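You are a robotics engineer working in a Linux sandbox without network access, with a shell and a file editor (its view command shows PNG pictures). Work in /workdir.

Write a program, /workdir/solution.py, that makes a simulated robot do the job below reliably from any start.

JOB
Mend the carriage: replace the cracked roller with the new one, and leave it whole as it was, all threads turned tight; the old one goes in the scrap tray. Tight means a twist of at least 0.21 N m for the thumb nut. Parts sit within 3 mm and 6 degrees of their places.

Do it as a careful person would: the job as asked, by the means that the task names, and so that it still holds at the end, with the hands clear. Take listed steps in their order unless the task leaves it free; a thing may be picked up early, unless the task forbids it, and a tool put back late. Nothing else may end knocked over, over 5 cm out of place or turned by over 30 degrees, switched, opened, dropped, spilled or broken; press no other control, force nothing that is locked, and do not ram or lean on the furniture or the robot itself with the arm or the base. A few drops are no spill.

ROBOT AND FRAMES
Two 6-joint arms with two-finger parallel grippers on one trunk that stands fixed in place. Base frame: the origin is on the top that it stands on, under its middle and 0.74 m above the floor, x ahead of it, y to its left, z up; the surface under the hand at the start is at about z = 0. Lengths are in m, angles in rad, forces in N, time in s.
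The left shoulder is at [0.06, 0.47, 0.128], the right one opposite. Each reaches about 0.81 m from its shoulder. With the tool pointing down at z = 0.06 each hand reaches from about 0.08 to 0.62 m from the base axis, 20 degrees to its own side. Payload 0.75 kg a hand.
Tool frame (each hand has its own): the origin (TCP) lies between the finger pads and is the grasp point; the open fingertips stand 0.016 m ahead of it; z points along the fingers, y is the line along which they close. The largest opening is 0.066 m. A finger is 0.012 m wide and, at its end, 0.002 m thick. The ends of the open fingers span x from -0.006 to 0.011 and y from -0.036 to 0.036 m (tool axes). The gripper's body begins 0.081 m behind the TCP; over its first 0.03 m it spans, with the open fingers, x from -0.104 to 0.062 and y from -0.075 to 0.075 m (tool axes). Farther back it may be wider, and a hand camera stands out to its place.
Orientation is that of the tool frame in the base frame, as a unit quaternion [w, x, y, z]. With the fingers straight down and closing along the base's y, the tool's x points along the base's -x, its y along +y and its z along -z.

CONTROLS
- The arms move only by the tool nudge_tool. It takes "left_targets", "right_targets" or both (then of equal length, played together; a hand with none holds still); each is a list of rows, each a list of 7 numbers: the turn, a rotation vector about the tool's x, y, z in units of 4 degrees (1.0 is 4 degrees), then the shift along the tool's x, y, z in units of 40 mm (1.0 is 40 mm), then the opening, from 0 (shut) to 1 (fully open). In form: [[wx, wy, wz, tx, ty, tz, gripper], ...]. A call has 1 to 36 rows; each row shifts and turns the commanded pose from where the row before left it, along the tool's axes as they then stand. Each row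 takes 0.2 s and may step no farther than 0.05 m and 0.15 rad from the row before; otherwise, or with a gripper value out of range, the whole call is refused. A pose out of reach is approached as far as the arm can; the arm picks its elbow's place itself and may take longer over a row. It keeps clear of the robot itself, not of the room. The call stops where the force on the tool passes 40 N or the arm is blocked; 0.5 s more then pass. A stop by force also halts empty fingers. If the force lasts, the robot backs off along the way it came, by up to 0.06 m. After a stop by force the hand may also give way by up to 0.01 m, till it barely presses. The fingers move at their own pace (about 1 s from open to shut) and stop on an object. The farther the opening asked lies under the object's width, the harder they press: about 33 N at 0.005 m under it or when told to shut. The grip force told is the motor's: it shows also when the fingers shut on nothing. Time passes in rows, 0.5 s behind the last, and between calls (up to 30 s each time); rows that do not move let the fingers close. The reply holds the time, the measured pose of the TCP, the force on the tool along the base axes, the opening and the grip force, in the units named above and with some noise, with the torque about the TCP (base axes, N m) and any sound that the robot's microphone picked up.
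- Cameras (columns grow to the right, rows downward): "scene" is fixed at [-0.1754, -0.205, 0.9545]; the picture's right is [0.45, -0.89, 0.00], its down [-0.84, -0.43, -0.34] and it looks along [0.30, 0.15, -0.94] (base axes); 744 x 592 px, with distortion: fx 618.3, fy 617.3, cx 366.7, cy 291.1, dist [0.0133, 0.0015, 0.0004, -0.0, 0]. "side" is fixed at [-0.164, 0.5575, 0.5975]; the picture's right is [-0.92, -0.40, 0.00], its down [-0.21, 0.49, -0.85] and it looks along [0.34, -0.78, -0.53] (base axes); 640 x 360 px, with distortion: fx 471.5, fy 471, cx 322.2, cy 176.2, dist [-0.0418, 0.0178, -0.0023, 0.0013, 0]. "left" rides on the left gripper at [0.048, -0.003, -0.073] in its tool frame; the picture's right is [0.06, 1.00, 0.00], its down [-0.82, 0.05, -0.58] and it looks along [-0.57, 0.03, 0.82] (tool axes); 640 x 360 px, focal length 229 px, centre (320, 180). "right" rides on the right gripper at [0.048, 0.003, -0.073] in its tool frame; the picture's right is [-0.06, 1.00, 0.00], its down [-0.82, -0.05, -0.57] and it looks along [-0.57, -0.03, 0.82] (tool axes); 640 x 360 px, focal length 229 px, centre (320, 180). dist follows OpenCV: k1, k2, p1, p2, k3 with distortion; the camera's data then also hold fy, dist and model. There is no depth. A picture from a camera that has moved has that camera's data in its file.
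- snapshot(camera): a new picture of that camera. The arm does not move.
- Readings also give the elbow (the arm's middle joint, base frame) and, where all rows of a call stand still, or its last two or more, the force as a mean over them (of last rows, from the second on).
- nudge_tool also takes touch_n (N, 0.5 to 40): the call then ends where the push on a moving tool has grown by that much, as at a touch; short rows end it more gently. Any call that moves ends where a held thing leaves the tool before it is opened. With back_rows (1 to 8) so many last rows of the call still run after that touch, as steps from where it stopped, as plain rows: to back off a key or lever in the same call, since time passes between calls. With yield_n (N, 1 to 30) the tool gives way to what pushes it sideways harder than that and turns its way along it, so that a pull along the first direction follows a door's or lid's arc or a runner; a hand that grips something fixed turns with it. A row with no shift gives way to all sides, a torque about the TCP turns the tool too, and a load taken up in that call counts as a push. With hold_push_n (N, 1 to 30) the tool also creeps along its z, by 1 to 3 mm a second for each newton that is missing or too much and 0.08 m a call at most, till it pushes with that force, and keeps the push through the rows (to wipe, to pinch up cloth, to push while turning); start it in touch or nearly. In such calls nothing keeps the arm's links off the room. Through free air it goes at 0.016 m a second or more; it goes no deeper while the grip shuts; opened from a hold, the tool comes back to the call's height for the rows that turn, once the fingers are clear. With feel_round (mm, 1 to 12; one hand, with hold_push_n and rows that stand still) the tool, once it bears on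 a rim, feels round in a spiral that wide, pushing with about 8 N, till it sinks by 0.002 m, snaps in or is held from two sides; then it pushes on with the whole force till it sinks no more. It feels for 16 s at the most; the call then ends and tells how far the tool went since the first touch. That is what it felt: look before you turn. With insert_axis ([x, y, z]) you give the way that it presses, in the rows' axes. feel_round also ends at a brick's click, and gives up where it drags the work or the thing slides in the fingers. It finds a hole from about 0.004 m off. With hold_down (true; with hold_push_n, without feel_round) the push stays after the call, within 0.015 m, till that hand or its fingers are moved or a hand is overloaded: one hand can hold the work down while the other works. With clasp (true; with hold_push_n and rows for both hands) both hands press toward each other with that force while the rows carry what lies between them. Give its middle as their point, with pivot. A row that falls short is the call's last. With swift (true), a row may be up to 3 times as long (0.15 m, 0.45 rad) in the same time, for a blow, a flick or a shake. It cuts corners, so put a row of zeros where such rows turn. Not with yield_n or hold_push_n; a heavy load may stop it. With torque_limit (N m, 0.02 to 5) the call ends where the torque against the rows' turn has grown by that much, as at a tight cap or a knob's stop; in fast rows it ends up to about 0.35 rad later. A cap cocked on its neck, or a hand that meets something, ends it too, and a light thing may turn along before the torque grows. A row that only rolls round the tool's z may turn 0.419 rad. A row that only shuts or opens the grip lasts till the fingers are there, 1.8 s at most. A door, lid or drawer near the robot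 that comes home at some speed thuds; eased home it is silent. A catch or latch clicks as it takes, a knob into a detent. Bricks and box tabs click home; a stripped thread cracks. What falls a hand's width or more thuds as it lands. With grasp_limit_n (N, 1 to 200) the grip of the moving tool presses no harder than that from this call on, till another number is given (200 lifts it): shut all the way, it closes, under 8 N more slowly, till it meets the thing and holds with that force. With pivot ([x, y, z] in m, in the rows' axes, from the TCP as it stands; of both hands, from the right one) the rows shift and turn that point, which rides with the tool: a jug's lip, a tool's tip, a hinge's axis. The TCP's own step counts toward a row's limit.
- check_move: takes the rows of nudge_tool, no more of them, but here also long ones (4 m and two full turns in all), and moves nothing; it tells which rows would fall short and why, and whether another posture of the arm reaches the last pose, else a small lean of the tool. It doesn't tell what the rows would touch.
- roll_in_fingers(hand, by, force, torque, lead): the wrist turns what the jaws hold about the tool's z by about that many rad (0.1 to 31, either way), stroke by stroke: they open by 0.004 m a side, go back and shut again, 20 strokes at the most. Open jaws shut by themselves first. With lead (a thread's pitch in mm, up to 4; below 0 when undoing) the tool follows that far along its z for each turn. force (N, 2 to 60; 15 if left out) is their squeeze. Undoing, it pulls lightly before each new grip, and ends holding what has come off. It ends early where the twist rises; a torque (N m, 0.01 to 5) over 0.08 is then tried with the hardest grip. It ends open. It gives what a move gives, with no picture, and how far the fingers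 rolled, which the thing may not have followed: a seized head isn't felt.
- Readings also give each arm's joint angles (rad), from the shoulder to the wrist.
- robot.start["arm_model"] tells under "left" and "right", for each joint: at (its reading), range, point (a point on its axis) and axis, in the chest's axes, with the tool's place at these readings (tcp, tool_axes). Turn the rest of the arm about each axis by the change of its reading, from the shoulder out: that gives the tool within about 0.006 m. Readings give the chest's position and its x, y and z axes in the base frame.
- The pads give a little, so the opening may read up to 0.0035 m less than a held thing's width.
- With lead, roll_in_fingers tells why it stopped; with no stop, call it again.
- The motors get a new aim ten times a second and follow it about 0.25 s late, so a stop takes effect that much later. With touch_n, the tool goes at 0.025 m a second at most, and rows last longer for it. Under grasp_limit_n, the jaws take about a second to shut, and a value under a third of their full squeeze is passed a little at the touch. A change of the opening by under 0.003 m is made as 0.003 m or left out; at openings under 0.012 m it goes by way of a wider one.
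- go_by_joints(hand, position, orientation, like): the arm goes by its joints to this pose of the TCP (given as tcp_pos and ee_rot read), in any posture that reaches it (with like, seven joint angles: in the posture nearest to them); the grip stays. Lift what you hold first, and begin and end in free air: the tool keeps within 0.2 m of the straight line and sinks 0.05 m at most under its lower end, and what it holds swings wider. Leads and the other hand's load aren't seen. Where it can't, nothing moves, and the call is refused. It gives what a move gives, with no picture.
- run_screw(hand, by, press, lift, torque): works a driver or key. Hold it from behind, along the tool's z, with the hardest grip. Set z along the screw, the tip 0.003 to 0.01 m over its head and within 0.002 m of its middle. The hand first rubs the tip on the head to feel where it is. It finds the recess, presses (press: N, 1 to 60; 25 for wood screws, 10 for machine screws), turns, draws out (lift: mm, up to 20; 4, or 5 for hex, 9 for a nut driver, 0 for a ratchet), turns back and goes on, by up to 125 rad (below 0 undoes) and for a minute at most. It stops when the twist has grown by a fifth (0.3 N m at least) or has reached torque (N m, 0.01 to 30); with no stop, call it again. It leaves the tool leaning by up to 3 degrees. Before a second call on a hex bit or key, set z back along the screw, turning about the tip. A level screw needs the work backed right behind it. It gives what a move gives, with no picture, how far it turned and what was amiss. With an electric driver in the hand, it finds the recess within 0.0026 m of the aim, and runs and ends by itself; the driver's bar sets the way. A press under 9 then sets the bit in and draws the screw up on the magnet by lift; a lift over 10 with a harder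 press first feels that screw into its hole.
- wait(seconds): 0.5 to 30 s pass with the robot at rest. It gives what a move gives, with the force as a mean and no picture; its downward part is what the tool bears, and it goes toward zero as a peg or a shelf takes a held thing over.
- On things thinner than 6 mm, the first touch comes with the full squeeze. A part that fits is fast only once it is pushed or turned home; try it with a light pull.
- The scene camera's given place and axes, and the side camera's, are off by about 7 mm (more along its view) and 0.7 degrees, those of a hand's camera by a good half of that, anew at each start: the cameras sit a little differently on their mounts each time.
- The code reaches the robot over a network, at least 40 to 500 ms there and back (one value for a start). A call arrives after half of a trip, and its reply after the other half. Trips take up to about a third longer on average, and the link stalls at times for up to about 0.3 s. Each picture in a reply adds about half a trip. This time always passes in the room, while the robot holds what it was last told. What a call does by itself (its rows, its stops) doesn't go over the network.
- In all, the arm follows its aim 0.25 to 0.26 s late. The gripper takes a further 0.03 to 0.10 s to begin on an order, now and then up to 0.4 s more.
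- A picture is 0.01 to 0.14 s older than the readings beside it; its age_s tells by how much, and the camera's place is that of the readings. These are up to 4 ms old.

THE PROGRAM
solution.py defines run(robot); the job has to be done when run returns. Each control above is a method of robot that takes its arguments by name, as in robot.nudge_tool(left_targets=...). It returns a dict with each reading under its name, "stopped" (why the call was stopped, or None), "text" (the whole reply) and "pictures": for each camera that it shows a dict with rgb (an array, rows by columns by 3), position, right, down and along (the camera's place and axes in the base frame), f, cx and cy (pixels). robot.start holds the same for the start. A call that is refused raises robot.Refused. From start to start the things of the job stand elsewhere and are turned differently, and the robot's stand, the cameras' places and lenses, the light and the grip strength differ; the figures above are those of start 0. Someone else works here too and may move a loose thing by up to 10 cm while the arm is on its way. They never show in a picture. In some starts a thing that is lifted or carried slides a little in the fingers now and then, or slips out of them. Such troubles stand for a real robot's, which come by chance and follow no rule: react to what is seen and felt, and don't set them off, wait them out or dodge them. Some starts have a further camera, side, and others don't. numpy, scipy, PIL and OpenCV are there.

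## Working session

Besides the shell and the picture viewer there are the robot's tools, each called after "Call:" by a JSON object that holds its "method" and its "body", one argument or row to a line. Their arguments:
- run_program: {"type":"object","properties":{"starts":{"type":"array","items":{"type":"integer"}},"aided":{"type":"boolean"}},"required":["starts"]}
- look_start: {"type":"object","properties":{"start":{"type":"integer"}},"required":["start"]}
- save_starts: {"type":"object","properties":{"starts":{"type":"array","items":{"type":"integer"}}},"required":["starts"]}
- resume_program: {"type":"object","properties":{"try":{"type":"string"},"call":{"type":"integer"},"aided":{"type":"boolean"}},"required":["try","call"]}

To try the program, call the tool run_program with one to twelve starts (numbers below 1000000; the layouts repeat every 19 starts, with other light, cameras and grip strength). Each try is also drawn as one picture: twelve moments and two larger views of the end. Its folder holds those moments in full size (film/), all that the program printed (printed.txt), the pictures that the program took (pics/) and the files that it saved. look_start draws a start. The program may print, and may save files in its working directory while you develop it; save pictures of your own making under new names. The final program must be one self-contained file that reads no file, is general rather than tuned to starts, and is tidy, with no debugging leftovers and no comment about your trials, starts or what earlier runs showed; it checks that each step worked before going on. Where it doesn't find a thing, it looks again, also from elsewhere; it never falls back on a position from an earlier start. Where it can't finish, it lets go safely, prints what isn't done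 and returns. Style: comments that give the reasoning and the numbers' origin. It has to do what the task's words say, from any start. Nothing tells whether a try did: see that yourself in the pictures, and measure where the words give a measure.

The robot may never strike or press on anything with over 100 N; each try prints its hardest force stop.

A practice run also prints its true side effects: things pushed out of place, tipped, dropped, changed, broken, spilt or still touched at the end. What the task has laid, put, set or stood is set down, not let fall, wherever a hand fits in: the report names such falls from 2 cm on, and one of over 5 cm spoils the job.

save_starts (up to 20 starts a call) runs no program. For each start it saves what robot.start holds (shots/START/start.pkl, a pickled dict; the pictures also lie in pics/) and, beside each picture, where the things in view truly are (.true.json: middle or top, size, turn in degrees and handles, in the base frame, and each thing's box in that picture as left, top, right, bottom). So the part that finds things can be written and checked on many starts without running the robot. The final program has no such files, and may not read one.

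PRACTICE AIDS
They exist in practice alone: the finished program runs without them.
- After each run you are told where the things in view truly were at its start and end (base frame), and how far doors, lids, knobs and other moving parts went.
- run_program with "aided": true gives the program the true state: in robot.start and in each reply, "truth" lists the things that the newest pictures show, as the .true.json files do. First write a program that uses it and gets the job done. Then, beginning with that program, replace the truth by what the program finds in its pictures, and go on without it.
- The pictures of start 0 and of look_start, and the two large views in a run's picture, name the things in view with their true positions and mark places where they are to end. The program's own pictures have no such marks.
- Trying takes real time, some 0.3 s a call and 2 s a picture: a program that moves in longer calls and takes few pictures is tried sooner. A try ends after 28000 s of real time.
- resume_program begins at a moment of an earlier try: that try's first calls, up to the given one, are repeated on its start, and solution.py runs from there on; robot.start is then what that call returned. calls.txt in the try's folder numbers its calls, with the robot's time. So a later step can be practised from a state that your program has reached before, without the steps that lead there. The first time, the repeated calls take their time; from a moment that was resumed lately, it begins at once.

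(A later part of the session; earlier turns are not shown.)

View /tmp/ends032.png

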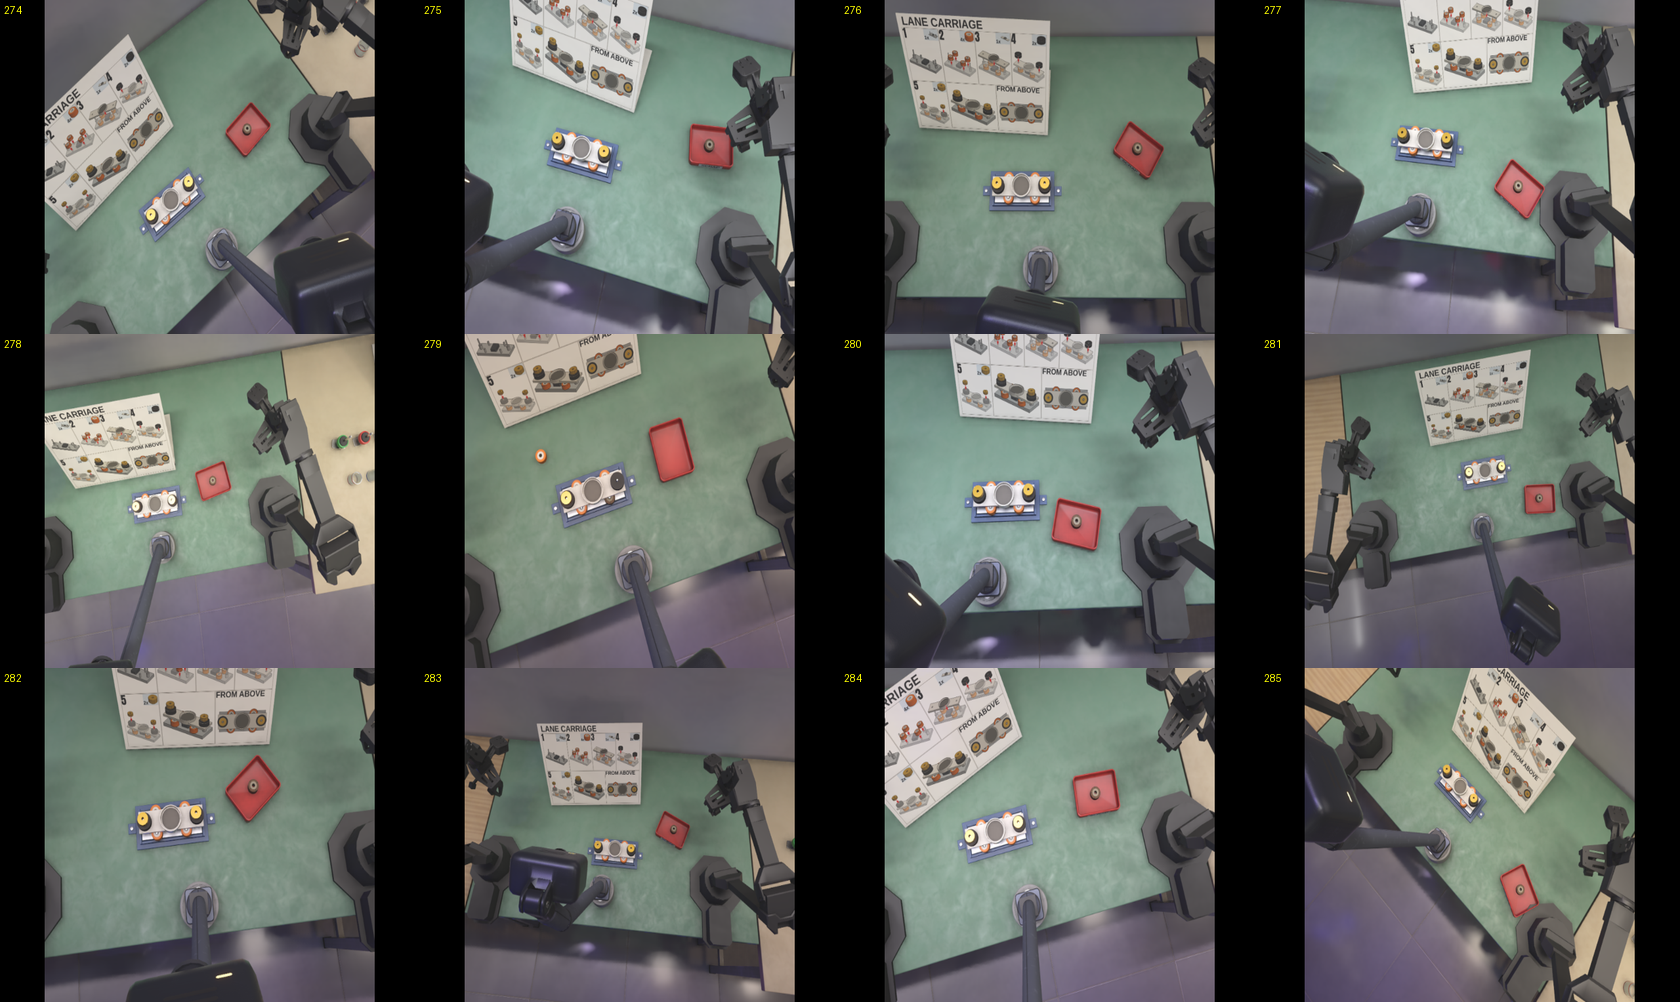

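Call:
{"method": "run_program", "body": {
  "starts": [286,287,288,289,290,291,292,293,294,295,296,297]
}}

```text
start 286: the program ran to its end; ended at 1138 s after 719 calls; force stops 0; side effects: none; picture: runs/033_start286/film.png
truly, at the start (base frame, m): roller middle [0.166, 0.1, 0.026], turned -90.0 degrees; roller middle [0.214, 0.1, 0.026], turned -90.0 degrees; roller middle [0.252, -0.097, 0.008], turned -123.0 degrees; roller middle [0.214, 0.02, 0.026], turned -90.0 degrees; cup deck middle [0.19, 0.06, 0.044], turned -90.0 degrees; rubber buffer middle [0.19, 0.13, 0.05], turned -90.0 degrees; rubber buffer middle [0.19, -0.01, 0.05], turned -90.0 degrees; thumb nut middle [0.19, 0.13, 0.065], turned -90.0 degrees; thumb nut middle [0.19, -0.01, 0.065], turned -90.0 degrees; cracked roller middle [0.166, 0.02, 0.026], turned -90.0 degrees; w scrap top [0.288, -0.245, 0.004], turned -67.0 degrees; leaflet middle [0.46, 0.122, 0.133], turned -74.0 degrees; scrap tray middle [0.288, -0.245, 0.013], turned -67.0 degrees; carriage chassis middle [0.19, 0.06, 0.035], turned -90.0 degrees
truly, at the end (base frame, m): roller middle [0.167, 0.1, 0.026], turned -89.0 degrees; roller middle [0.214, 0.099, 0.026], turned -88.0 degrees; roller middle [0.166, 0.019, 0.026], turned -121.0 degrees; roller middle [0.214, 0.019, 0.026], turned -90.0 degrees; cup deck middle [0.19, 0.061, 0.044], turned -90.0 degrees; rubber buffer middle [0.19, 0.129, 0.05], turned -88.0 degrees; rubber buffer middle [0.19, -0.009, 0.05], turned -89.0 degrees; thumb nut middle [0.19, 0.13, 0.065], turned -29.0 degrees; thumb nut middle [0.19, -0.01, 0.065], turned 50.0 degrees; cracked roller middle [0.291, -0.241, 0.012], turned -149.0 degrees; w scrap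 top [0.288, -0.245, 0.004], turned -67.0 degrees; scrap tray middle [0.288, -0.245, 0.013], turned -67.0 degrees; green measure body middle [0.28, -0.725, 0.048], turned -102.0 degrees; leaflet middle [0.46, 0.122, 0.133], turned -74.0 degrees; short sight glass middle [0.155, -0.76, 0.018], turned 90.0 degrees; carriage chassis middle [0.19, 0.06, 0.035], turned -90.0 degrees
The carriage is mended, and the cracked roller lies in the scrap tray.

start 287: the program ran to its end; ended at 1054 s after 712 calls; force stops 0; side effects: none; picture: runs/033_start287/film.png
truly, at the start (base frame, m): roller middle [0.166, 0.1, 0.026], turned -90.0 degrees; roller middle [0.214, 0.1, 0.026], turned -90.0 degrees; roller middle [0.134, -0.087, 0.008], turned -109.0 degrees; roller middle [0.214, 0.02, 0.026], turned -90.0 degrees; cup deck middle [0.19, 0.06, 0.044], turned -90.0 degrees; rubber buffer middle [0.19, 0.13, 0.05], turned -90.0 degrees; rubber buffer middle [0.19, -0.01, 0.05], turned -90.0 degrees; thumb nut middle [0.19, 0.13, 0.065], turned -90.0 degrees; thumb nut middle [0.19, -0.01, 0.065], turned -90.0 degrees; cracked roller middle [0.166, 0.02, 0.026], turned -90.0 degrees; w scrap top [0.064, -0.232, 0.004], turned -61.0 degrees; leaflet middle [0.496, 0.018, 0.133], turned -98.0 degrees; carriage chassis middle [0.19, 0.06, 0.035], turned -90.0 degrees; scrap tray middle [0.064, -0.232, 0.013], turned -61.0 degrees
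truly, at the end (base frame, m): roller middle [0.166, 0.099, 0.026], turned -90.0 degrees; roller middle [0.213, 0.099, 0.026], turned -90.0 degrees; roller middle [0.166, 0.02, 0.026], turned -95.0 degrees; roller middle [0.214, 0.019, 0.026], turned -88.0 degrees; cup deck middle [0.19, 0.059, 0.044], turned -90.0 degrees; rubber buffer middle [0.189, 0.129, 0.05], turned -90.0 degrees; rubber buffer middle [0.189, -0.011, 0.05], turned -89.0 degrees; thumb nut middle [0.189, 0.13, 0.065], turned 55.0 degrees; thumb nut middle [0.19, -0.01, 0.065], turned 34.0 degrees; cracked roller middle [0.065, -0.232, 0.012], turned -135.0 degrees; w scrap top [0.064, -0.231, 0.004], turned -61.0 degrees; scrap tray middle [0.064, -0.231, 0.013], turned -61.0 degrees; green measure body middle [0.28, -0.725, 0.048], turned -102.0 degrees; carriage chassis middle [0.189, 0.06, 0.035], turned -90.0 degrees
The carriage is mended, and the cracked roller lies in the scrap tray.

start 288: the program ran to its end; ended at 1011 s after 729 calls; force stops 0; side effects: none; picture: runs/033_start288/film.png
truly, at the start (base frame, m): roller middle [0.166, 0.1, 0.026], turned -90.0 degrees; roller middle [0.214, 0.1, 0.026], turned -90.0 degrees; roller middle [0.082, 0.03, 0.008], turned 119.0 degrees; roller middle [0.214, 0.02, 0.026], turned -90.0 degrees; cup deck middle [0.19, 0.06, 0.044], turned -90.0 degrees; rubber buffer middle [0.19, 0.13, 0.05], turned -90.0 degrees; rubber buffer middle [0.19, -0.01, 0.05], turned -90.0 degrees; thumb nut middle [0.19, 0.13, 0.065], turned -90.0 degrees; thumb nut middle [0.19, -0.01, 0.065], turned -90.0 degrees; cracked roller middle [0.166, 0.02, 0.026], turned -90.0 degrees; w scrap top [0.118, -0.182, 0.004],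 turned 141.0 degrees; leaflet middle [0.435, 0.177, 0.133], turned -103.0 degrees; scrap tray middle [0.118, -0.182, 0.013], turned 141.0 degrees; carriage chassis middle [0.19, 0.06, 0.035], turned -90.0 degrees
truly, at the end (base frame, m): roller middle [0.165, 0.099, 0.026], turned -90.0 degrees; roller middle [0.213, 0.099, 0.026], turned -93.0 degrees; roller middle [0.165, 0.019, 0.026], turned -179.0 degrees; roller middle [0.213, 0.019, 0.026], turned -92.0 degrees; cup deck middle [0.189, 0.059, 0.044], turned -90.0 degrees; rubber buffer middle [0.189, 0.129, 0.05], turned -90.0 degrees; rubber buffer middle [0.189, -0.01, 0.05], turned -91.0 degrees; thumb nut middle [0.19, 0.13, 0.065], turned 65.0 degrees; thumb nut middle [0.19, -0.01, 0.065], turned 38.0 degrees; cracked roller middle [0.117, -0.183, 0.012], turned -121.0 degrees; w scrap top [0.118, -0.182, 0.004], turned 141.0 degrees; leaflet middle [0.435, 0.177, 0.133], turned -103.0 degrees; scrap tray middle [0.118, -0.182, 0.013], turned 141.0 degrees; carriage chassis middle [0.19, 0.06, 0.035], turned -90.0 degrees
The carriage is mended, and the cracked roller lies in the scrap tray.

start 289: the program ran to its end; ended at 471 s after 240 calls; force stops 0; side effects: none; picture: runs/033_start289/film.png
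truly, at the start (base frame, m): roller middle [0.166, 0.1, 0.026], turned -90.0 degrees; roller middle [0.214, 0.1, 0.026], turned -90.0 degrees; roller middle [0.297, 0.106, 0.008], turned -116.0 degrees; roller middle [0.214, 0.02, 0.026], turned -90.0 degrees; cup deck middle [0.19, 0.06, 0.044], turned -90.0 degrees; rubber buffer middle [0.19, 0.13, 0.05], turned -90.0 degrees; rubber buffer middle [0.19, -0.01, 0.05], turned -90.0 degrees; thumb nut middle [0.19, 0.13, 0.065], turned -90.0 degrees; thumb nut middle [0.19, -0.01, 0.065], turned -90.0 degrees; cracked roller middle [0.166, 0.02, 0.026], turned -90.0 degrees; w scrap top [0.261, -0.2, 0.004], turned -92.0 degrees; leaflet middle [0.486, 0.035, 0.133], turned -87.0 degrees; scrap tray middle [0.261, -0.2, 0.013], turned -92.0 degrees; carriage chassis middle [0.19, 0.06, 0.035], turned -90.0 degrees
truly, at the end (base frame, m): roller middle [0.165, 0.1, 0.026], turned -90.0 degrees; roller middle [0.214, 0.1, 0.026], turned -90.0 degrees; roller middle [0.297, 0.106, 0.008], turned -116.0 degrees; roller middle [0.214, 0.02, 0.026], turned -90.0 degrees; cup deck middle [0.19, 0.06, 0.044], turned -90.0 degrees; rubber buffer middle [0.19, 0.13, 0.05], turned -90.0 degrees; rubber buffer middle [0.151, -0.178, 0.007], turned -89.0 degrees; thumb nut middle [0.325, 0.662, 0.014], turned -125.0 degrees; thumb nut middle [0.165, -0.118, 0.008], turned 111.0 degrees; cracked roller middle [0.166, 0.02, 0.026], turned -90.0 degrees; w scrap top [0.261, -0.2, 0.004], turned -92.0 degrees; scrap tray middle [0.261, -0.2, 0.013], turned -92.0 degrees; green measure body middle [0.28, -0.725, 0.048], turned -102.0 degrees; short sight glass middle [0.155, -0.76, 0.018], turned 90.0 degrees; carriage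 chassis middle [0.19, 0.06, 0.035], turned -90.0 degrees
the left thumb nut slipped out of the fingers; trying again
Not done: taking off the left thumb nut and buffer, and all that follows; the left thumb nut was not found in any place where a hand can take it.

start 290: the program ran to its end; ended at 1068 s after 749 calls; force stops 0; side effects: none; picture: runs/033_start290/film.png
truly, at the start (base frame, m): roller middle [0.166, 0.05, 0.026], turned -90.0 degrees; roller middle [0.214, 0.05, 0.026], turned -90.0 degrees; roller middle [0.173, -0.246, 0.008], turned -166.0 degrees; roller middle [0.214, -0.03, 0.026], turned -90.0 degrees; cup deck middle [0.19, 0.01, 0.044], turned -90.0 degrees; rubber buffer middle [0.19, 0.08, 0.05], turned -90.0 degrees; rubber buffer middle [0.19, -0.06, 0.05], turned -90.0 degrees; thumb nut middle [0.19, 0.08, 0.065], turned -90.0 degrees; thumb nut middle [0.19, -0.06, 0.065], turned -90.0 degrees; cracked roller middle [0.166, -0.03, 0.026], turned -90.0 degrees; w scrap top [0.256, -0.372, 0.004], turned -90.0 degrees; leaflet middle [0.389, -0.004, 0.133], turned -79.0 degrees; carriage chassis middle [0.19, 0.01, 0.035], turned -90.0 degrees; scrap tray middle [0.256, -0.372, 0.013], turned -90.0 degrees; green measure body middle [0.28, -0.775, 0.048], turned -102.0 degrees
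truly, at the end (base frame, m): roller middle [0.166, 0.049, 0.026], turned -91.0 degrees; roller middle [0.214, 0.049, 0.026], turned -92.0 degrees; roller middle [0.165, -0.03, 0.026], turned -168.0 degrees; roller middle [0.213, -0.03, 0.026], turned -90.0 degrees; cup deck middle [0.189, 0.009, 0.044], turned -91.0 degrees; rubber buffer middle [0.19, 0.079, 0.05], turned -89.0 degrees; rubber buffer middle [0.189, -0.06, 0.05], turned -92.0 degrees; thumb nut middle [0.189, 0.08, 0.065], turned -140.0 degrees; thumb nut middle [0.19, -0.06, 0.065], turned -50.0 degrees; cracked roller middle [0.272, -0.355, 0.012], turned -90.0 degrees; w scrap top [0.257, -0.372, 0.004], turned -90.0 degrees; scrap tray middle [0.257, -0.372, 0.013], turned -90.0 degrees; green measure body middle [0.28, -0.775, 0.048], turned -102.0 degrees; short sight glass middle [0.155, -0.81, 0.018], turned 90.0 degrees
The carriage is mended, and the cracked roller lies in the scrap tray.

start 291: the program ran to its end; ended at 1239 s after 699 calls; force stops 0; side effects: none; picture: runs/033_start291/film.png
truly, at the start (base frame, m): roller middle [0.166, 0.0, 0.026], turned -90.0 degrees; roller middle [0.214, 0.0, 0.026], turned -90.0 degrees; roller middle [0.217, -0.223, 0.008], turned 40.0 degrees; roller middle [0.214, -0.08, 0.026], turned -90.0 degrees; cup deck middle [0.19, -0.04, 0.044], turned -90.0 degrees; rubber buffer middle [0.19, 0.03, 0.05], turned -90.0 degrees; rubber buffer middle [0.19, -0.11, 0.05], turned -90.0 degrees; thumb nut middle [0.19, 0.03, 0.065], turned -90.0 degrees; thumb nut middle [0.19, -0.11, 0.065], turned -90.0 degrees; cracked roller middle [0.166, -0.08, 0.026], turned -90.0 degrees; w scrap top [0.041, -0.154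, 0.004], turned -72.0 degrees; leaflet middle [0.449, -0.03, 0.133], turned -71.0 degrees; scrap tray middle [0.041, -0.154, 0.013], turned -72.0 degrees
truly, at the end (base frame, m): roller middle [0.166, 0.0, 0.026], turned -90.0 degrees; roller middle [0.215, 0.0, 0.026], turned -91.0 degrees; roller middle [0.166, -0.08, 0.026], turned 39.0 degrees; roller middle [0.214, -0.08, 0.026], turned -90.0 degrees; cup deck middle [0.189, -0.041, 0.044], turned -90.0 degrees; rubber buffer middle [0.19, 0.03, 0.05], turned -89.0 degrees; rubber buffer middle [0.189, -0.11, 0.05], turned -93.0 degrees; thumb nut middle [0.19, 0.03, 0.065], turned 63.0 degrees; thumb nut middle [0.19, -0.11, 0.065], turned 40.0 degrees; cracked roller middle [0.044, -0.157, 0.012], turned -150.0 degrees; w scrap top [0.041, -0.154, 0.004], turned -72.0 degrees; scrap tray middle [0.041, -0.154, 0.013], turned -72.0 degrees; carriage chassis middle [0.19, -0.04, 0.035], turned -90.0 degrees
The carriage is mended, and the cracked roller lies in the scrap tray.

start 292: the program ran to its end; ended at 1111 s after 785 calls; force stops 0; side effects: none; picture: runs/033_start292/film.png
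truly, at the start (base frame, m): roller middle [0.166, 0.1, 0.026], turned -90.0 degrees; roller middle [0.214, 0.1, 0.026], turned -90.0 degrees; roller middle [0.064, 0.082, 0.008], turned 132.0 degrees; roller middle [0.214, 0.02, 0.026], turned -90.0 degrees; cup deck middle [0.19, 0.06, 0.044], turned -90.0 degrees; rubber buffer middle [0.19, 0.13, 0.05], turned -90.0 degrees; rubber buffer middle [0.19, -0.01, 0.05], turned -90.0 degrees; thumb nut middle [0.19, 0.13, 0.065], turned -90.0 degrees; thumb nut middle [0.19, -0.01, 0.065], turned -90.0 degrees; cracked roller middle [0.166, 0.02, 0.026], turned -90.0 degrees; w scrap top [0.32, -0.231, 0.004], turned -60.0 degrees; leaflet middle [0.388, 0.172, 0.133], turned -99.0 degrees; scrap tray middle [0.32, -0.231, 0.013], turned -60.0 degrees; carriage chassis middle [0.19, 0.06, 0.035], turned -90.0 degrees
truly, at the end (base frame, m): roller middle [0.166, 0.1, 0.026], turned -89.0 degrees; roller middle [0.214, 0.1, 0.026], turned -91.0 degrees; roller middle [0.166, 0.02, 0.026], turned -4.0 degrees; roller middle [0.214, 0.02, 0.026], turned -91.0 degrees; cup deck middle [0.189, 0.06, 0.044], turned -90.0 degrees; rubber buffer middle [0.189, 0.13, 0.05], turned -88.0 degrees; rubber buffer middle [0.19, -0.01, 0.05], turned -89.0 degrees; thumb nut middle [0.189, 0.13, 0.065], turned 56.0 degrees; thumb nut middle [0.19, -0.01, 0.065], turned -40.0 degrees; cracked roller middle [0.32, -0.229, 0.012], turned -135.0 degrees; w scrap top [0.32, -0.231, 0.004], turned -60.0 degrees; scrap tray middle [0.32, -0.231, 0.013], turned -60.0 degrees; leaflet middle [0.388, 0.172, 0.133], turned -99.0 degrees; green measure body middle [0.28, -0.725, 0.048], turned -102.0 degrees; carriage chassis middle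 [0.189, 0.06, 0.035], turned -90.0 degrees; red measure body middle [0.28, -0.815, 0.042], turned -82.0 degrees
The carriage is mended, and the cracked roller lies in the scrap tray.

start 293: the program ran to its end; ended at 1131 s after 720 calls; force stops 0; side effects: none; picture: runs/033_start293/film.png
truly, at the start (base frame, m): roller middle [0.166, 0.1, 0.026], turned -90.0 degrees; roller middle [0.214, 0.1, 0.026], turned -90.0 degrees; roller middle [0.073, -0.182, 0.008], turned -26.0 degrees; roller middle [0.214, 0.02, 0.026], turned -90.0 degrees; cup deck middle [0.19, 0.06, 0.044], turned -90.0 degrees; rubber buffer middle [0.19, 0.13, 0.05], turned -90.0 degrees; rubber buffer middle [0.19, -0.01, 0.05], turned -90.0 degrees; thumb nut middle [0.19, 0.13, 0.065], turned -90.0 degrees; thumb nut middle [0.19, -0.01, 0.065], turned -90.0 degrees; cracked roller middle [0.166, 0.02, 0.026], turned -90.0 degrees; w scrap top [0.203, -0.267, 0.004], turned -82.0 degrees; leaflet middle [0.436, 0.154, 0.133], turned -83.0 degrees; carriage chassis middle [0.19, 0.06, 0.035], turned -90.0 degrees; scrap tray middle [0.203, -0.267, 0.013], turned -82.0 degrees
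truly, at the end (base frame, m): roller middle [0.166, 0.1, 0.026], turned -90.0 degrees; roller middle [0.214, 0.099, 0.026], turned -91.0 degrees; roller middle [0.165, 0.02, 0.026], turned -27.0 degrees; roller middle [0.213, 0.019, 0.026], turned -90.0 degrees; cup deck middle [0.19, 0.059, 0.044], turned -90.0 degrees; rubber buffer middle [0.189, 0.13, 0.05], turned -88.0 degrees; rubber buffer middle [0.189, -0.011, 0.05], turned -91.0 degrees; thumb nut middle [0.19, 0.13, 0.065], turned 58.0 degrees; thumb nut middle [0.19, -0.01, 0.065], turned 49.0 degrees; cracked roller middle [0.203, -0.266, 0.012], turned -165.0 degrees; w scrap top [0.203, -0.267, 0.004], turned -82.0 degrees; scrap tray middle [0.203, -0.267, 0.013], turned -82.0 degrees; leaflet middle [0.436, 0.154, 0.133], turned -83.0 degrees; carriage chassis middle [0.19, 0.06, 0.035], turned -90.0 degrees
the deck slipped out of the fingers; trying again
The carriage is mended, and the cracked roller lies in the scrap tray.

start 294: the program ran to its end; ended at 1087 s after 705 calls; force stops 0; side effects: none; picture: runs/033_start294/film.png
truly, at the start (base frame, m): roller middle [0.166, 0.05, 0.026], turned -90.0 degrees; roller middle [0.214, 0.05, 0.026], turned -90.0 degrees; roller middle [0.148, -0.187, 0.008], turned -180.0 degrees; roller middle [0.214, -0.03, 0.026], turned -90.0 degrees; cup deck middle [0.19, 0.01, 0.044], turned -90.0 degrees; rubber buffer middle [0.19, 0.08, 0.05], turned -90.0 degrees; rubber buffer middle [0.19, -0.06, 0.05], turned -90.0 degrees; thumb nut middle [0.19, 0.08, 0.065], turned -90.0 degrees; thumb nut middle [0.19, -0.06, 0.065], turned -90.0 degrees; cracked roller middle [0.166, -0.03, 0.026], turned -90.0 degrees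; w scrap top [0.298, -0.365, 0.004], turned -82.0 degrees; scrap tray middle [0.298, -0.365, 0.013], turned -82.0 degrees; leaflet middle [0.451, 0.085, 0.133], turned -95.0 degrees
truly, at the end (base frame, m): roller middle [0.166, 0.049, 0.026], turned -89.0 degrees; roller middle [0.213, 0.05, 0.026], turned -90.0 degrees; roller middle [0.166, -0.03, 0.026], turned -179.0 degrees; roller middle [0.214, -0.031, 0.026], turned -88.0 degrees; cup deck middle [0.189, 0.009, 0.044], turned -90.0 degrees; rubber buffer middle [0.19, 0.079, 0.05], turned -88.0 degrees; rubber buffer middle [0.189, -0.06, 0.05], turned -86.0 degrees; thumb nut middle [0.19, 0.08, 0.065], turned 40.0 degrees; thumb nut middle [0.189, -0.06, 0.065], turned 56.0 degrees; cracked roller middle [0.3, -0.364, 0.012], turned -150.0 degrees; w scrap top [0.298, -0.365, 0.004], turned -82.0 degrees; scrap tray middle [0.298, -0.365, 0.013], turned -82.0 degrees; leaflet middle [0.451, 0.085, 0.133], turned -95.0 degrees
the right thumb nut does not show where it was; trying again
The carriage is mended, and the cracked roller lies in the scrap tray.

start 295: the program ran to its end; ended at 1027 s after 700 calls; force stops 0; side effects: none; picture: runs/033_start295/film.png
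truly, at the start (base frame, m): roller middle [0.166, 0.1, 0.026], turned -90.0 degrees; roller middle [0.214, 0.1, 0.026], turned -90.0 degrees; roller middle [0.272, -0.041, 0.008], turned -139.0 degrees; roller middle [0.214, 0.02, 0.026], turned -90.0 degrees; cup deck middle [0.19, 0.06, 0.044], turned -90.0 degrees; rubber buffer middle [0.19, 0.13, 0.05], turned -90.0 degrees; rubber buffer middle [0.19, -0.01, 0.05], turned -90.0 degrees; thumb nut middle [0.19, 0.13, 0.065], turned -90.0 degrees; thumb nut middle [0.19, -0.01, 0.065], turned -90.0 degrees; cracked roller middle [0.166, 0.02, 0.026], turned -90.0 degrees; w scrap top [0.293, -0.305, 0.004], turned -126.0 degrees; leaflet middle [0.444, 0.186, 0.133], turned -93.0 degrees; scrap tray middle [0.293, -0.305, 0.013], turned -126.0 degrees; carriage chassis middle [0.19, 0.06, 0.035], turned -90.0 degrees
truly, at the end (base frame, m): roller middle [0.165, 0.099, 0.026], turned -90.0 degrees; roller middle [0.213, 0.099, 0.026], turned -91.0 degrees; roller middle [0.165, 0.019, 0.026], turned 131.0 degrees; roller middle [0.213, 0.02, 0.026], turned -90.0 degrees; cup deck middle [0.189, 0.059, 0.044], turned -90.0 degrees; rubber buffer middle [0.189, 0.129, 0.05], turned -91.0 degrees; rubber buffer middle [0.189, -0.011, 0.05], turned -92.0 degrees; thumb nut middle [0.19, 0.13, 0.065], turned 48.0 degrees; thumb nut middle [0.19, -0.01, 0.065], turned 28.0 degrees; cracked roller middle [0.3, -0.31, 0.012], turned -44.0 degrees; w scrap top [0.293, -0.305, 0.004], turned -126.0 degrees; scrap tray middle [0.293, -0.305, 0.013], turned -126.0 degrees; leaflet middle [0.444, 0.186, 0.133], turned -93.0 degrees; carriage chassis middle [0.189, 0.06, 0.035], turned -90.0 degrees
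The carriage is mended, and the cracked roller lies in the scrap tray.

start 296: the program ran to its end; ended at 1133 s after 734 calls; force stops 0; side effects: none; picture: runs/033_start296/film.png
truly, at the start (base frame, m): roller middle [0.166, 0.05, 0.026], turned -90.0 degrees; roller middle [0.214, 0.05, 0.026], turned -90.0 degrees; roller middle [0.277, -0.093, 0.008], turned 71.0 degrees; roller middle [0.214, -0.03, 0.026], turned -90.0 degrees; cup deck middle [0.19, 0.01, 0.044], turned -90.0 degrees; rubber buffer middle [0.19, 0.08, 0.05], turned -90.0 degrees; rubber buffer middle [0.19, -0.06, 0.05], turned -90.0 degrees; thumb nut middle [0.19, 0.08, 0.065], turned -90.0 degrees; thumb nut middle [0.19, -0.06, 0.065], turned -90.0 degrees; cracked roller middle [0.166, -0.03, 0.026], turned -90.0 degrees; w scrap top [0.099, -0.299, 0.004], turned -122.0 degrees; carriage chassis middle [0.19, 0.01, 0.035], turned -90.0 degrees; leaflet middle [0.474, -0.108, 0.133], turned -80.0 degrees; scrap tray middle [0.099, -0.299, 0.013], turned -122.0 degrees
truly, at the end (base frame, m): roller middle [0.166, 0.049, 0.026], turned -90.0 degrees; roller middle [0.214, 0.05, 0.026], turned -90.0 degrees; roller middle [0.166, -0.03, 0.026], turned 13.0 degrees; roller middle [0.214, -0.03, 0.026], turned -89.0 degrees; cup deck middle [0.19, 0.01, 0.044], turned -90.0 degrees; rubber buffer middle [0.19, 0.079, 0.05], turned -88.0 degrees; rubber buffer middle [0.19, -0.06, 0.05], turned -89.0 degrees; thumb nut middle [0.189, 0.08, 0.065], turned 50.0 degrees; thumb nut middle [0.19, -0.06, 0.065], turned -34.0 degrees; cracked roller middle [0.102, -0.289, 0.012], turned -45.0 degrees; w scrap top [0.099, -0.299, 0.004], turned -122.0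 degrees; scrap tray middle [0.099, -0.299, 0.013], turned -122.0 degrees; leaflet middle [0.474, -0.108, 0.133], turned -80.0 degrees
The carriage is mended, and the cracked roller lies in the scrap tray.

start 297: the program ran to its end; ended at 1185 s after 797 calls; force stops 0; side effects: none; picture: runs/033_start297/film.png
truly, at the start (base frame, m): roller middle [0.116, 0.05, 0.026], turned -90.0 degrees; roller middle [0.164, 0.05, 0.026], turned -90.0 degrees; roller middle [0.047, -0.084, 0.008], turned 75.0 degrees; roller middle [0.164, -0.03, 0.026], turned -90.0 degrees; cup deck middle [0.14, 0.01, 0.044], turned -90.0 degrees; rubber buffer middle [0.14, 0.08, 0.05], turned -90.0 degrees; rubber buffer middle [0.14, -0.06, 0.05], turned -90.0 degrees; thumb nut middle [0.14, 0.08, 0.065], turned -90.0 degrees; thumb nut middle [0.14, -0.06, 0.065], turned -90.0 degrees; cracked roller middle [0.116, -0.03, 0.026], turned -90.0 degrees; w scrap top [0.181, -0.232, 0.004], turned -80.0 degrees; scrap tray middle [0.181, -0.232, 0.013], turned -80.0 degrees; leaflet middle [0.337, 0.128, 0.133], turned -90.0 degrees
truly, at the end (base frame, m): roller middle [0.115, 0.049, 0.026], turned -86.0 degrees; roller middle [0.164, 0.049, 0.026], turned -90.0 degrees; roller middle [0.115, -0.031, 0.026], turned -136.0 degrees; roller middle [0.163, -0.031, 0.026], turned -83.0 degrees; cup deck middle [0.14, 0.009, 0.044], turned -90.0 degrees; rubber buffer middle [0.139, 0.079, 0.05], turned -87.0 degrees; rubber buffer middle [0.14, -0.06, 0.05], turned -79.0 degrees; thumb nut middle [0.139, 0.079, 0.065], turned 59.0 degrees; thumb nut middle [0.139, -0.061, 0.065], turned 51.0 degrees; cracked roller middle [0.18, -0.228, 0.012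], turned -175.0 degrees; w scrap top [0.181, -0.231, 0.004], turned -80.0 degrees; scrap tray middle [0.181, -0.231, 0.013], turned -80.0 degrees; leaflet middle [0.337, 0.128, 0.133], turned -90.0 degrees
the right thumb nut slipped out of the fingers; trying again
the right thumb nut slipped out of the fingers; trying again
The carriage is mended, and the cracked roller lies in the scrap tray.
```

View /workdir/runs/033_start289/film.png

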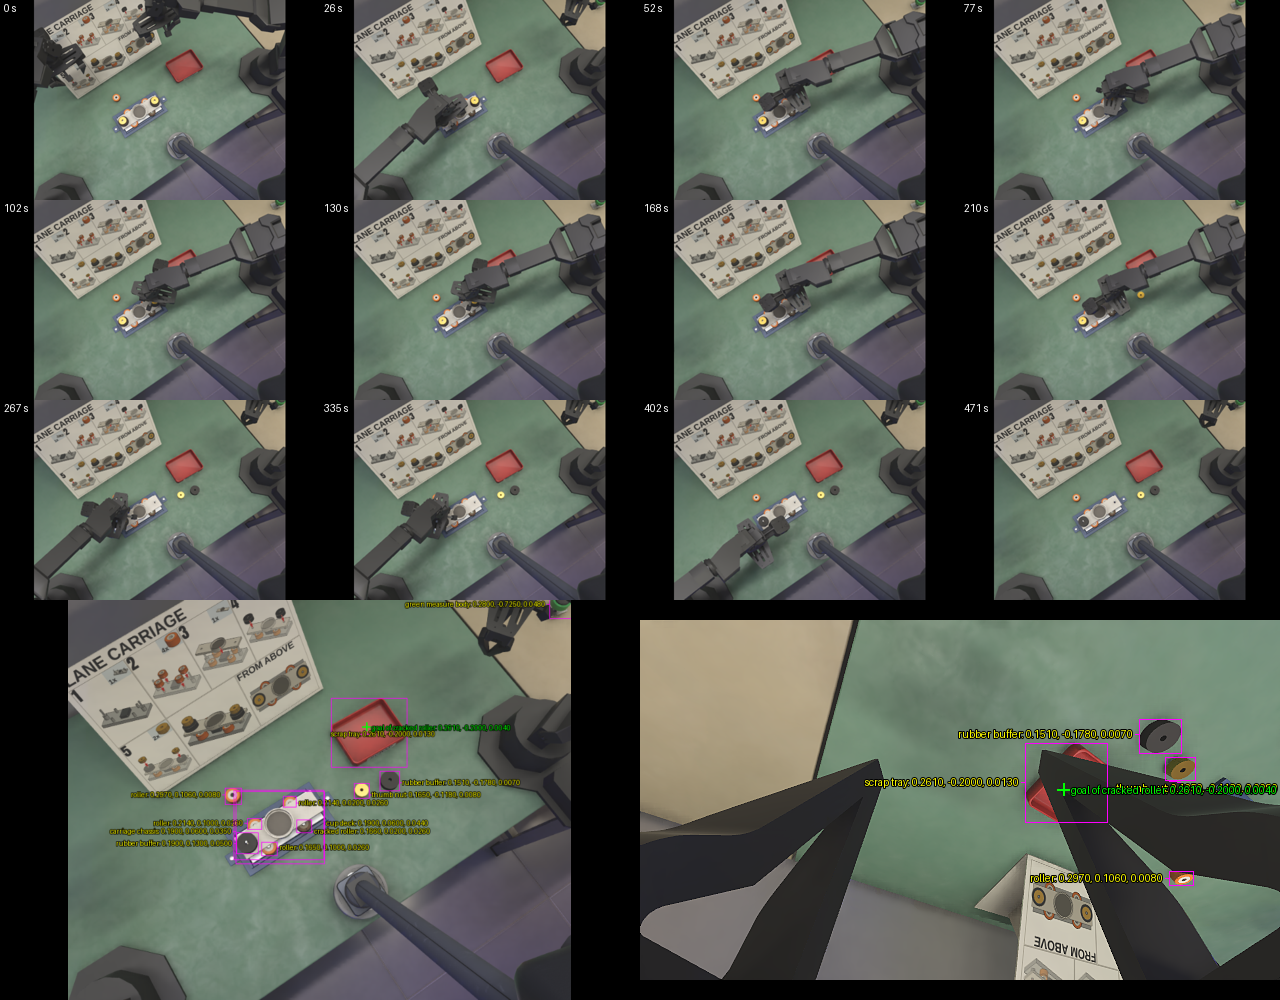

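```bash
cd /workdir; ls runs/033_start289/pics | grep png | tr '\n' ' '; echo; grep -n snapshot runs/033_start289/calls.txt | tr '\n' ';'; echo; ls dev; cat dev/build.sh; cat /tmp/drop.py; cat dev/devtools.py | head -80
```

```text
000_left.png 000_right.png 000_scene.png 000_side.png 004_scene.png 008_left.png 012_left.png 019_right.png 023_right.png 027_right.png 100_right.png 103_right.png 113_right.png 117_right.png 122_right.png 126_right.png 138_right.png 142_right.png 147_right.png 153_left.png 211_left.png 214_left.png 220_left.png 227_left.png 230_scene.png 233_right.png 238_left.png 242_left.png 245_left.png 248_left.png 251_left.png 255_left.png 258_left.png 263_right.png 267_right.png 270_right.png 273_right.png 276_right.png 
3:3 9.3 s snapshot;6:6 20.4 s snapshot;9:9 27.5 s snapshot;14:14 40.1 s snapshot;17:17 47.2 s snapshot;20:20 54.1 s snapshot;77:77 169.8 s snapshot;80:80 173.2 s snapshot;89:89 185.0 s snapshot;92:92 191.0 s snapshot;97:97 198.7 s snapshot;100:100 203.1 s snapshot;111:111 218.3 s snapshot;114:114 225.3 s snapshot;119:119 232.9 s snapshot;124:124 244.7 s snapshot;175:175 353.5 s snapshot;178:178 356.9 s snapshot;184:184 365.2 s snapshot;190:190 376.0 s snapshot;193:193 381.4 s snapshot;196:196 387.6 s snapshot;201:201 399.5 s snapshot;204:204 403.9 s snapshot;207:207 409.4 s snapshot;210:210 414.2 s snapshot;213:213 418.5 s snapshot;216:216 424.1 s snapshot;219:219 430.5 s snapshot;224:224 443.3 s snapshot;227:227 448.0 s snapshot;230:230 452.8 s snapshot;233:233 457.1 s snapshot;236:236 462.7 s snapshot;
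L.sh
V.pkl
V2.pkl
ba1.py
bare.py
bare2.py
build.sh
cases.py
collect.py
dark.py
devtools.py
ed.py
evalc.py
evalrun.py
exp1.py
exp2.py
exp3.py
fake.py
fake_extra.py
feat.py
fing.pkl
fing1.py
fric1.py
fric2.py
fric3.py
fuzzv.py
hand1.py
init0.py
jig1.py
kin1.py
mast.py
mont.py
mounts.pkl
phantom.py
plan1.py
plan2.py
rep.py
shape1.py
shape2.py
showc.py
survey.py
t1.py
t2.py
tight.py
tight2.py
tries.py
tries2.py
v.py
vis0.py
vis1.py
#!/bin/bash
# usage: build.sh [tail files...]  -> solution.py
cd /workdir; cat $(ls src/[0-8]*.py) "$@" > solution.py; python3 -m py_compile solution.py
DROP_CHANCE = 0.0; UNDO = ()


# ---- development helpers (not part of the final program)
import pickle, time, os, traceback, sys, re
np.set_printoptions(suppress=True, precision=2, linewidth=200)
REPLAY = None
LOG = True
SPY = None
class Spy:
    def __init__(self, robot, replay=None, upto=0):
        global SPY; SPY = self
        self._r = robot; self.Refused = getattr(robot, 'Refused', Exception); self.n = 0
        self.old = []
        if replay:
            with open(replay, 'rb') as f:
                try:
                    while len(self.old) <= upto: self.old.append(pickle.load(f))
                except EOFError: pass
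        self.start = self.old[0][2] if replay else robot.start
        self.last = self.start; self.truth = self.start.get('truth')
        self.file = open('replies.pkl', 'wb') if robot is not None else None
        self.keep('start', {}, self.start)
    def keep(self, name, kw, r):
        if self.file: pickle.dump((name, kw, r), self.file); self.file.flush()
    @property
    def quiet(self): return self._r is not None and self.n < len(self.old) - 1
    def __getattr__(self, name):
        def call(**kw):
            self.n += 1
            if self.n < len(self.old):
                n0, kw0, r = self.old[self.n]
                assert n0 == name, f'replay differs at {self.n}: {n0} / {name}'
            elif self._r is None: raise SystemExit('end of replay')
            else: r = inject(self._r, name, kw) or getattr(self._r, name)(**kw)
            self.keep(name, kw, r)
            if 'truth' in r: self.truth = r['truth']
            if 't' in r: self.last = r
            extra = {k: v for k, v in r.items() if k not in self.start and k not in ('truth', 'pictures', 'text', 'stopped') and 'taken' not in k and 'allow a turn' not in k and 'mean force' not in k}
            extra.pop('taken', None); extra = {k: v for k, v in extra.items() if 'stop' not in k}
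            if r.get('stopped') or extra:
                say('   !', name, {k: v for k, v in kw.items() if 'targets' not in k}, '->', r.get('stopped'), extra)
            return r
        return call
DROP_CHANCE = 0.0
DROPPED = set()
def inject(robot, name, kw):
    """Development only: lets the load fall on the way, to practise getting it back."""
    global RNG
    arm = JOB.busy if 'JOB' in globals() else None
    if name != 'nudge_tool' or not arm or not arm.load or not getattr(SPY, 'travelling', 0) or not DROP_CHANCE: return None
    if 'RNG' not in globals(): RNG = np.random.default_rng([int(x) for x in re.findall(r'\d+', os.getcwd())])
    key, rows = (arm.load.name, JOB.step), kw[arm.side + '_targets']
    if key in DROPPED or len(rows) < 9 or RNG.random() > DROP_CHANCE: return None
    DROPPED.add(key); k = int(RNG.integers(1, len(rows) - 4))
    wide = min(1, (2 * arm.load.shape.radius + 0.008) / WIDE_OPEN)
    robot.nudge_tool(**{arm.side + '_targets': rows[:k] + [r[:6] + [wide] for r in rows[k:k + 2]]})
    r = dict(robot.nudge_tool(**{arm.side + '_targets': [[0] * 7] * 2})); r['stopped'] = f'INJECTED DROP of {arm.load.name} row {k}/{len(rows)}'
    return r
def say(*a):
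    if not SPY.quiet: print(f"[{SPY.n} {SPY.last['t']:.0f}s]", *a)
def mm(v): return np.round(np.asarray(v) * 1000, 1)
def tilt(T): return np.round(np.degrees(T[:2, 2] * np.sign(T[2, 2])), 1)
def show(T): return f"{mm(T[:3,3])} tilt {tilt(T)} yaw {np.degrees(yaw_of(T)):.1f}" if T is not None else 'None'
def draw(picture, fit):
    if SPY.quiet: return
    if not hasattr(picture, 'canvas'):
        picture.canvas = np.ascontiguousarray(cv2.resize(picture.rgb[..., ::-1], None, fx=2, fy=2, interpolation=cv2.INTER_CUBIC).clip(0, 255).astype(np.uint8))
    if False:
        for u, c in zip(fit.seen, fit.close):
            cv2.circle(picture.canvas, tuple(np.round(u * 2 + .5).astype(int)), 1, (0, 0, 255) if c else (255, 255, 0), -1)
    cv2.imwrite(f'v{SPY.n:03d}.jpg', picture.canvas, [cv2.IMWRITE_JPEG_QUALITY, 85])
def true_of(name, near):
    """True foot pose (jig frame, mm) of the nearest thing of that kind."""
    if not SPY.truth: return ''
    if not hasattr(SPY, 'origin') or callable(SPY.origin):
        found = [t for t in SPY.start.get('truth', []) if t['name'] == 'cup deck']
        SPY.origin = np.r_[found[0]['centre'][:2], 0] if found else np.zeros(3)
    key = [k for k in ('cracked roller', 'roller', 'nut', 'buffer', 'deck', 'tray') if k in name][0]
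    half = {'buffer': 0.007, 'tray': 0.013}.get(key, 0.008)
    c = [(np.array(t['centre']) - SPY.origin - (0, 0, half), t) for t in SPY.truth if key in t['name'] and 'centre' in t]
```

```bash
cd /workdir/runs/033_start289/pics; python3 -c "
from PIL import Image, ImageDraw
fs=['220_left','227_left','238_left','242_left','245_left','248_left','251_left','255_left','258_left','000_left','000_side','233_right']
W=Image.new('RGB',(1920,1440))
for i,f in enumerate(fs):
    m=Image.open(f+'.png').convert('RGB'); ImageDraw.Draw(m).text((4,4),f,fill=(255,255,0)); W.paste(m,((i%3)*640,(i//3)*360))
W.save('/tmp/m289.png')"; cd /workdir; sed -n 80,200p dev/devtools.py; ls src
```

```text
    c = [(np.array(t['centre']) - SPY.origin - (0, 0, half), t) for t in SPY.truth if key in t['name'] and 'centre' in t]
    if not c: return 'true unseen'
    p, t = min(c, key=lambda v: np.linalg.norm(v[0] - near[:3, 3]))
    return f"true {mm(p)} tilt {t.get('tilt')} yaw {t['yaw'] + 90}"
def wrap(cls, name, after=None, before=None):
    if not hasattr(cls, name): return
    f = getattr(cls, name)
    def g(self, *a, **k):
        pre = before(self, *a, **k) if before else None
        r = f(self, *a, **k)
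        if after: after(self, r, pre, *a, **k)
        return r
    setattr(cls, name, g)
LAST = {}
wrap(Fit, '__init__', lambda self, *a, **k: LAST.update(fit=self))
wrap(Plan, 'find', lambda self, r, *a, **k: LAST.update(score=r[1]))
wrap(Arm, 'roll', lambda self, r, pre, *a, **k: LAST.setdefault('twists', []).append(self.torque[2]))
def _placed(self, r, pre, arm, picture):
    d = untwist(inverse(pre) @ arm.tool); f = LAST['fit']; draw(picture, f)
    say(f"    look {arm.side} {show(arm.tool)} | {'ok' if r else 'no'} {f.count} {f.share:.2f} innov {np.degrees(np.linalg.norm(d[:3])):.2f} {mm(d[3:])} chassis {mm(f.state[16:18])} {np.degrees(f.state[18]):.2f}")
wrap(Bench, 'place_camera', _placed, lambda self, arm, picture: arm.tool)
def _measured(self, f, pre, picture, part, guess, *a, **k):
    picture.fits = getattr(picture, 'fits', []) + [f]
def _post(self, f, pre, picture, part):
    if not getattr(self, 'inside', 0):
        _enter(self, picture, part, 'post'); self.inside = 0
        draw(picture, f); say(f"      on post {part.name} {show(f.pose)} n {f.count} {f.share:.2f} {true_of(part.name, f.pose)}")
wrap(Bench, 'measure', _measured); wrap(Bench, 'measure_on_post', _post)
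def _enter(self, picture, part, *a, **k):
    self.inside = 1; picture.fits = []
    if not SPY.quiet:
        arm = [x for x in JOB.arms.values() if np.allclose(x.camera, picture.camera)][0]
        pickle.dump(dict(n=SPY.n, name=part.name, held=part.holder is not None, guess=part.where(), args=a, camera=picture.camera, tool=arm.tool, opening=arm.opening, truth=SPY.truth,
            others=[(p.name, p.where()) for p in self.parts + [self.tray, self.leaflet, self.mast] if p is not part and not p.lost]), CASES); CASES.flush()
    return part.pose
def _located(self, r, pre, picture, part, *a):
    self.inside = 0; fits = picture.fits; f = max(fits, key=lambda f: f.share) if fits else None; draw(picture, f)
    say(f"      locate {part.name} {r} {show(part.pose)} T {np.degrees(tilt_of(part.pose)) if r else 0:.0f} shares", np.array([f.share for f in fits[:16]]), true_of(part.name, part.pose if part.pose is not None else np.eye(4)))
wrap(Bench, 'locate', _located, _enter)
def _load(self, r, pre, picture, part):
    self.inside = 0; fits = picture.fits; draw(picture, max(fits, key=lambda f: f.share)); d = untwist(inverse(pre) @ part.pose); h = part.pose
    slid = np.linalg.norm(d[3:]) > 2 * MM or np.linalg.norm(d[:3]) > 4 * DEG
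    say(f"      held {part.name} {show(part.where())} hand {mm(h[:3,3])} {tilt(h)} {'SLID' if slid else ''} shares", np.array([f.share for f in fits]), true_of(part.name, part.where()))
wrap(Bench, 'measure_load', _load, _enter)
wrap(Bench, 'is_bare', lambda self, r, pre, *a: say('    bare', r) if not r else None)
Bench.lies_on = staticmethod(lambda *a, f=Bench.lies_on: f(*a) or say('    NOT LYING THERE'))
wrap(Bench, 'spot', lambda self, r, pre, picture, thing, *a, **k: say('    spot', thing.name, show(r), f"{LAST['score']:.2f}", '' if getattr(self, 'inside', 0) else true_of(thing.name, r if r is not None else np.eye(4))))
wrap(Arm, 'settle', lambda self, r, pre, target, point=(0, 0, 0), *a, **k: say('    settle', r, 'in', SPY.n - pre, 'off', mm(apply(self.tool, point) - apply(target, point)), 'tilt', tilt(self.tool)), lambda *a, **k: SPY.n)
wrap(Arm, 'set_grip', lambda self, r, pre, *a, **k: say(f'    grip {self.opening*1000:.1f} {SPY.last[self.side + "_grasp_force"]} N {show(self.tool)} F {self.force}') if self.grip == 0 else None)
Arm_roll = Arm.roll
wrap(Arm, 'roll', lambda self, r, pre, *a, **k: say(f'    roll {a[0]:.2f} {show(self.tool)} F {self.force} T {self.torque[2]}', true_of('nut', self.tool)) if self.grip == 0 and abs(a[0]) > 0.1 else None)
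wrap(Arm, 'move', lambda self, r, pre, *a, **k: say(f'    move {show(self.tool)} off {mm((self.tool - a[-1])[:3,3])} F {self.force}') if k.get('step', 1) < 0.0035 else None)
wrap(Arm, 'calibrate_mount', lambda self, r, pre, *a: say('  mount', self.side, r, mm((self.mount @ inverse(self.stated_mount))[:3, 3])))
for _n in 'take set_down thread_on unscrew screw_on put_back put_aside put_in_tray calibrate search turn_nut'.split():
    wrap(Job, _n, None, lambda self, *a, _n=_n, **k: say(_n.upper(), *[x.name if isinstance(x, Thing) else x.side if isinstance(x, Arm) else show(x) if isinstance(x, np.ndarray) else round(x, 4) if isinstance(x, float) else '' for x in a]))
wrap(Job, 'survey', lambda self, r, pre: say('leaflet', self.bench.leaflet.lost, show(self.bench.leaflet.pose), 'mast', show(self.bench.mast.pose)))
wrap(Job, 'find_cracked_roller', lambda self, r, pre, *a: say('cracked', show(r.pose)))
wrap(Job, 'free_turns', lambda self, r, pre, *a: say('  stroke', np.array(r)))
wrap(Job, 'tighten', lambda self, r, pre, arm, nut, enough: say('  twists', r, ' '.join(f'{t:.2f}' for t in LAST['twists']), '| from', pre, 'to', SPY.truth and SPY.snapshot(camera=arm.side) and true_of('nut', arm.tool)), lambda self, arm, *a: LAST.update(twists=[]) or true_of('nut', arm.tool))
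wrap(Job, 'best_grip', lambda self, r, pre, arm, part, place, *a: say('    best grip', arm.side, show(r[0]), mm(r[1])) if tilt_of(place) > 0.17 or r[1] < 0.01 else None)
def _travel(self, arm, target, f=Hands.travel):
    SPY.travelling = 1
    try: f(self, arm, target)
    finally: SPY.travelling = 0
    off = (arm.tool - target)[:3, 3]
    if np.linalg.norm(off) > 7 * MM: say('    arrived', arm.side, 'off', mm(off))
Hands.travel = _travel
def undo_test(label):
    arm, nut = JOB.arms[-1], JOB.bench.nuts[-1]
    JOB.hover_over(arm, nut); JOB.reach_to(arm, grip_on(nut, nut.seat, JOB.carriage_yaw(arm))); JOB.shut_on(arm, nut)
    LAST['twists'] = [arm.torque[2]]
    for _ in range(30): arm.roll(0.025)
    say('UNDO', label, np.array(LAST['twists'])); arm.set_grip(opening_for(nut)); arm.move(backed(arm.tool, HOVER), step=8 * MM)
UNDO = ()
def main(spy):
    undo = int((re.findall(r'\d+', os.getcwd()) or [-1])[-1]) in UNDO
    if undo:
        f = JOB.unscrew; JOB.unscrew = lambda arm, nut: (arm.sign < 0 and undo_test('before'), f(arm, nut))
    JOB.mend()
    if undo: undo_test('after'); JOB.rest()
def run(robot):
    global JOB, CASES
    spy = Spy(robot, *(REPLAY or ())); t0 = time.time(); CASES = open('cases.pkl', 'wb')
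    out = sys.stdout
    if LOG: sys.stdout = open('log.txt', 'w', buffering=1)
    try:
        JOB = Job(spy); main(spy); result = 'DONE'
    except Exception as e:
        traceback.print_exc(file=sys.stdout); result = 'FAILED ' + repr(e) + ' in ' + JOB.step
        if isinstance(e, Trouble): JOB.give_up()
    print(result); sys.stdout = out
    print(f"{result} call {spy.n} sim {spy.last['t']} real {time.time() - t0:.0f} cpu {time.process_time():.0f}")
05_head.py
10_geometry.py
20_picture.py
30_shapes.py
35_plan.py
40_arm.py
50_bench.py
60_hands.py
70_job.py
80_run.py
```

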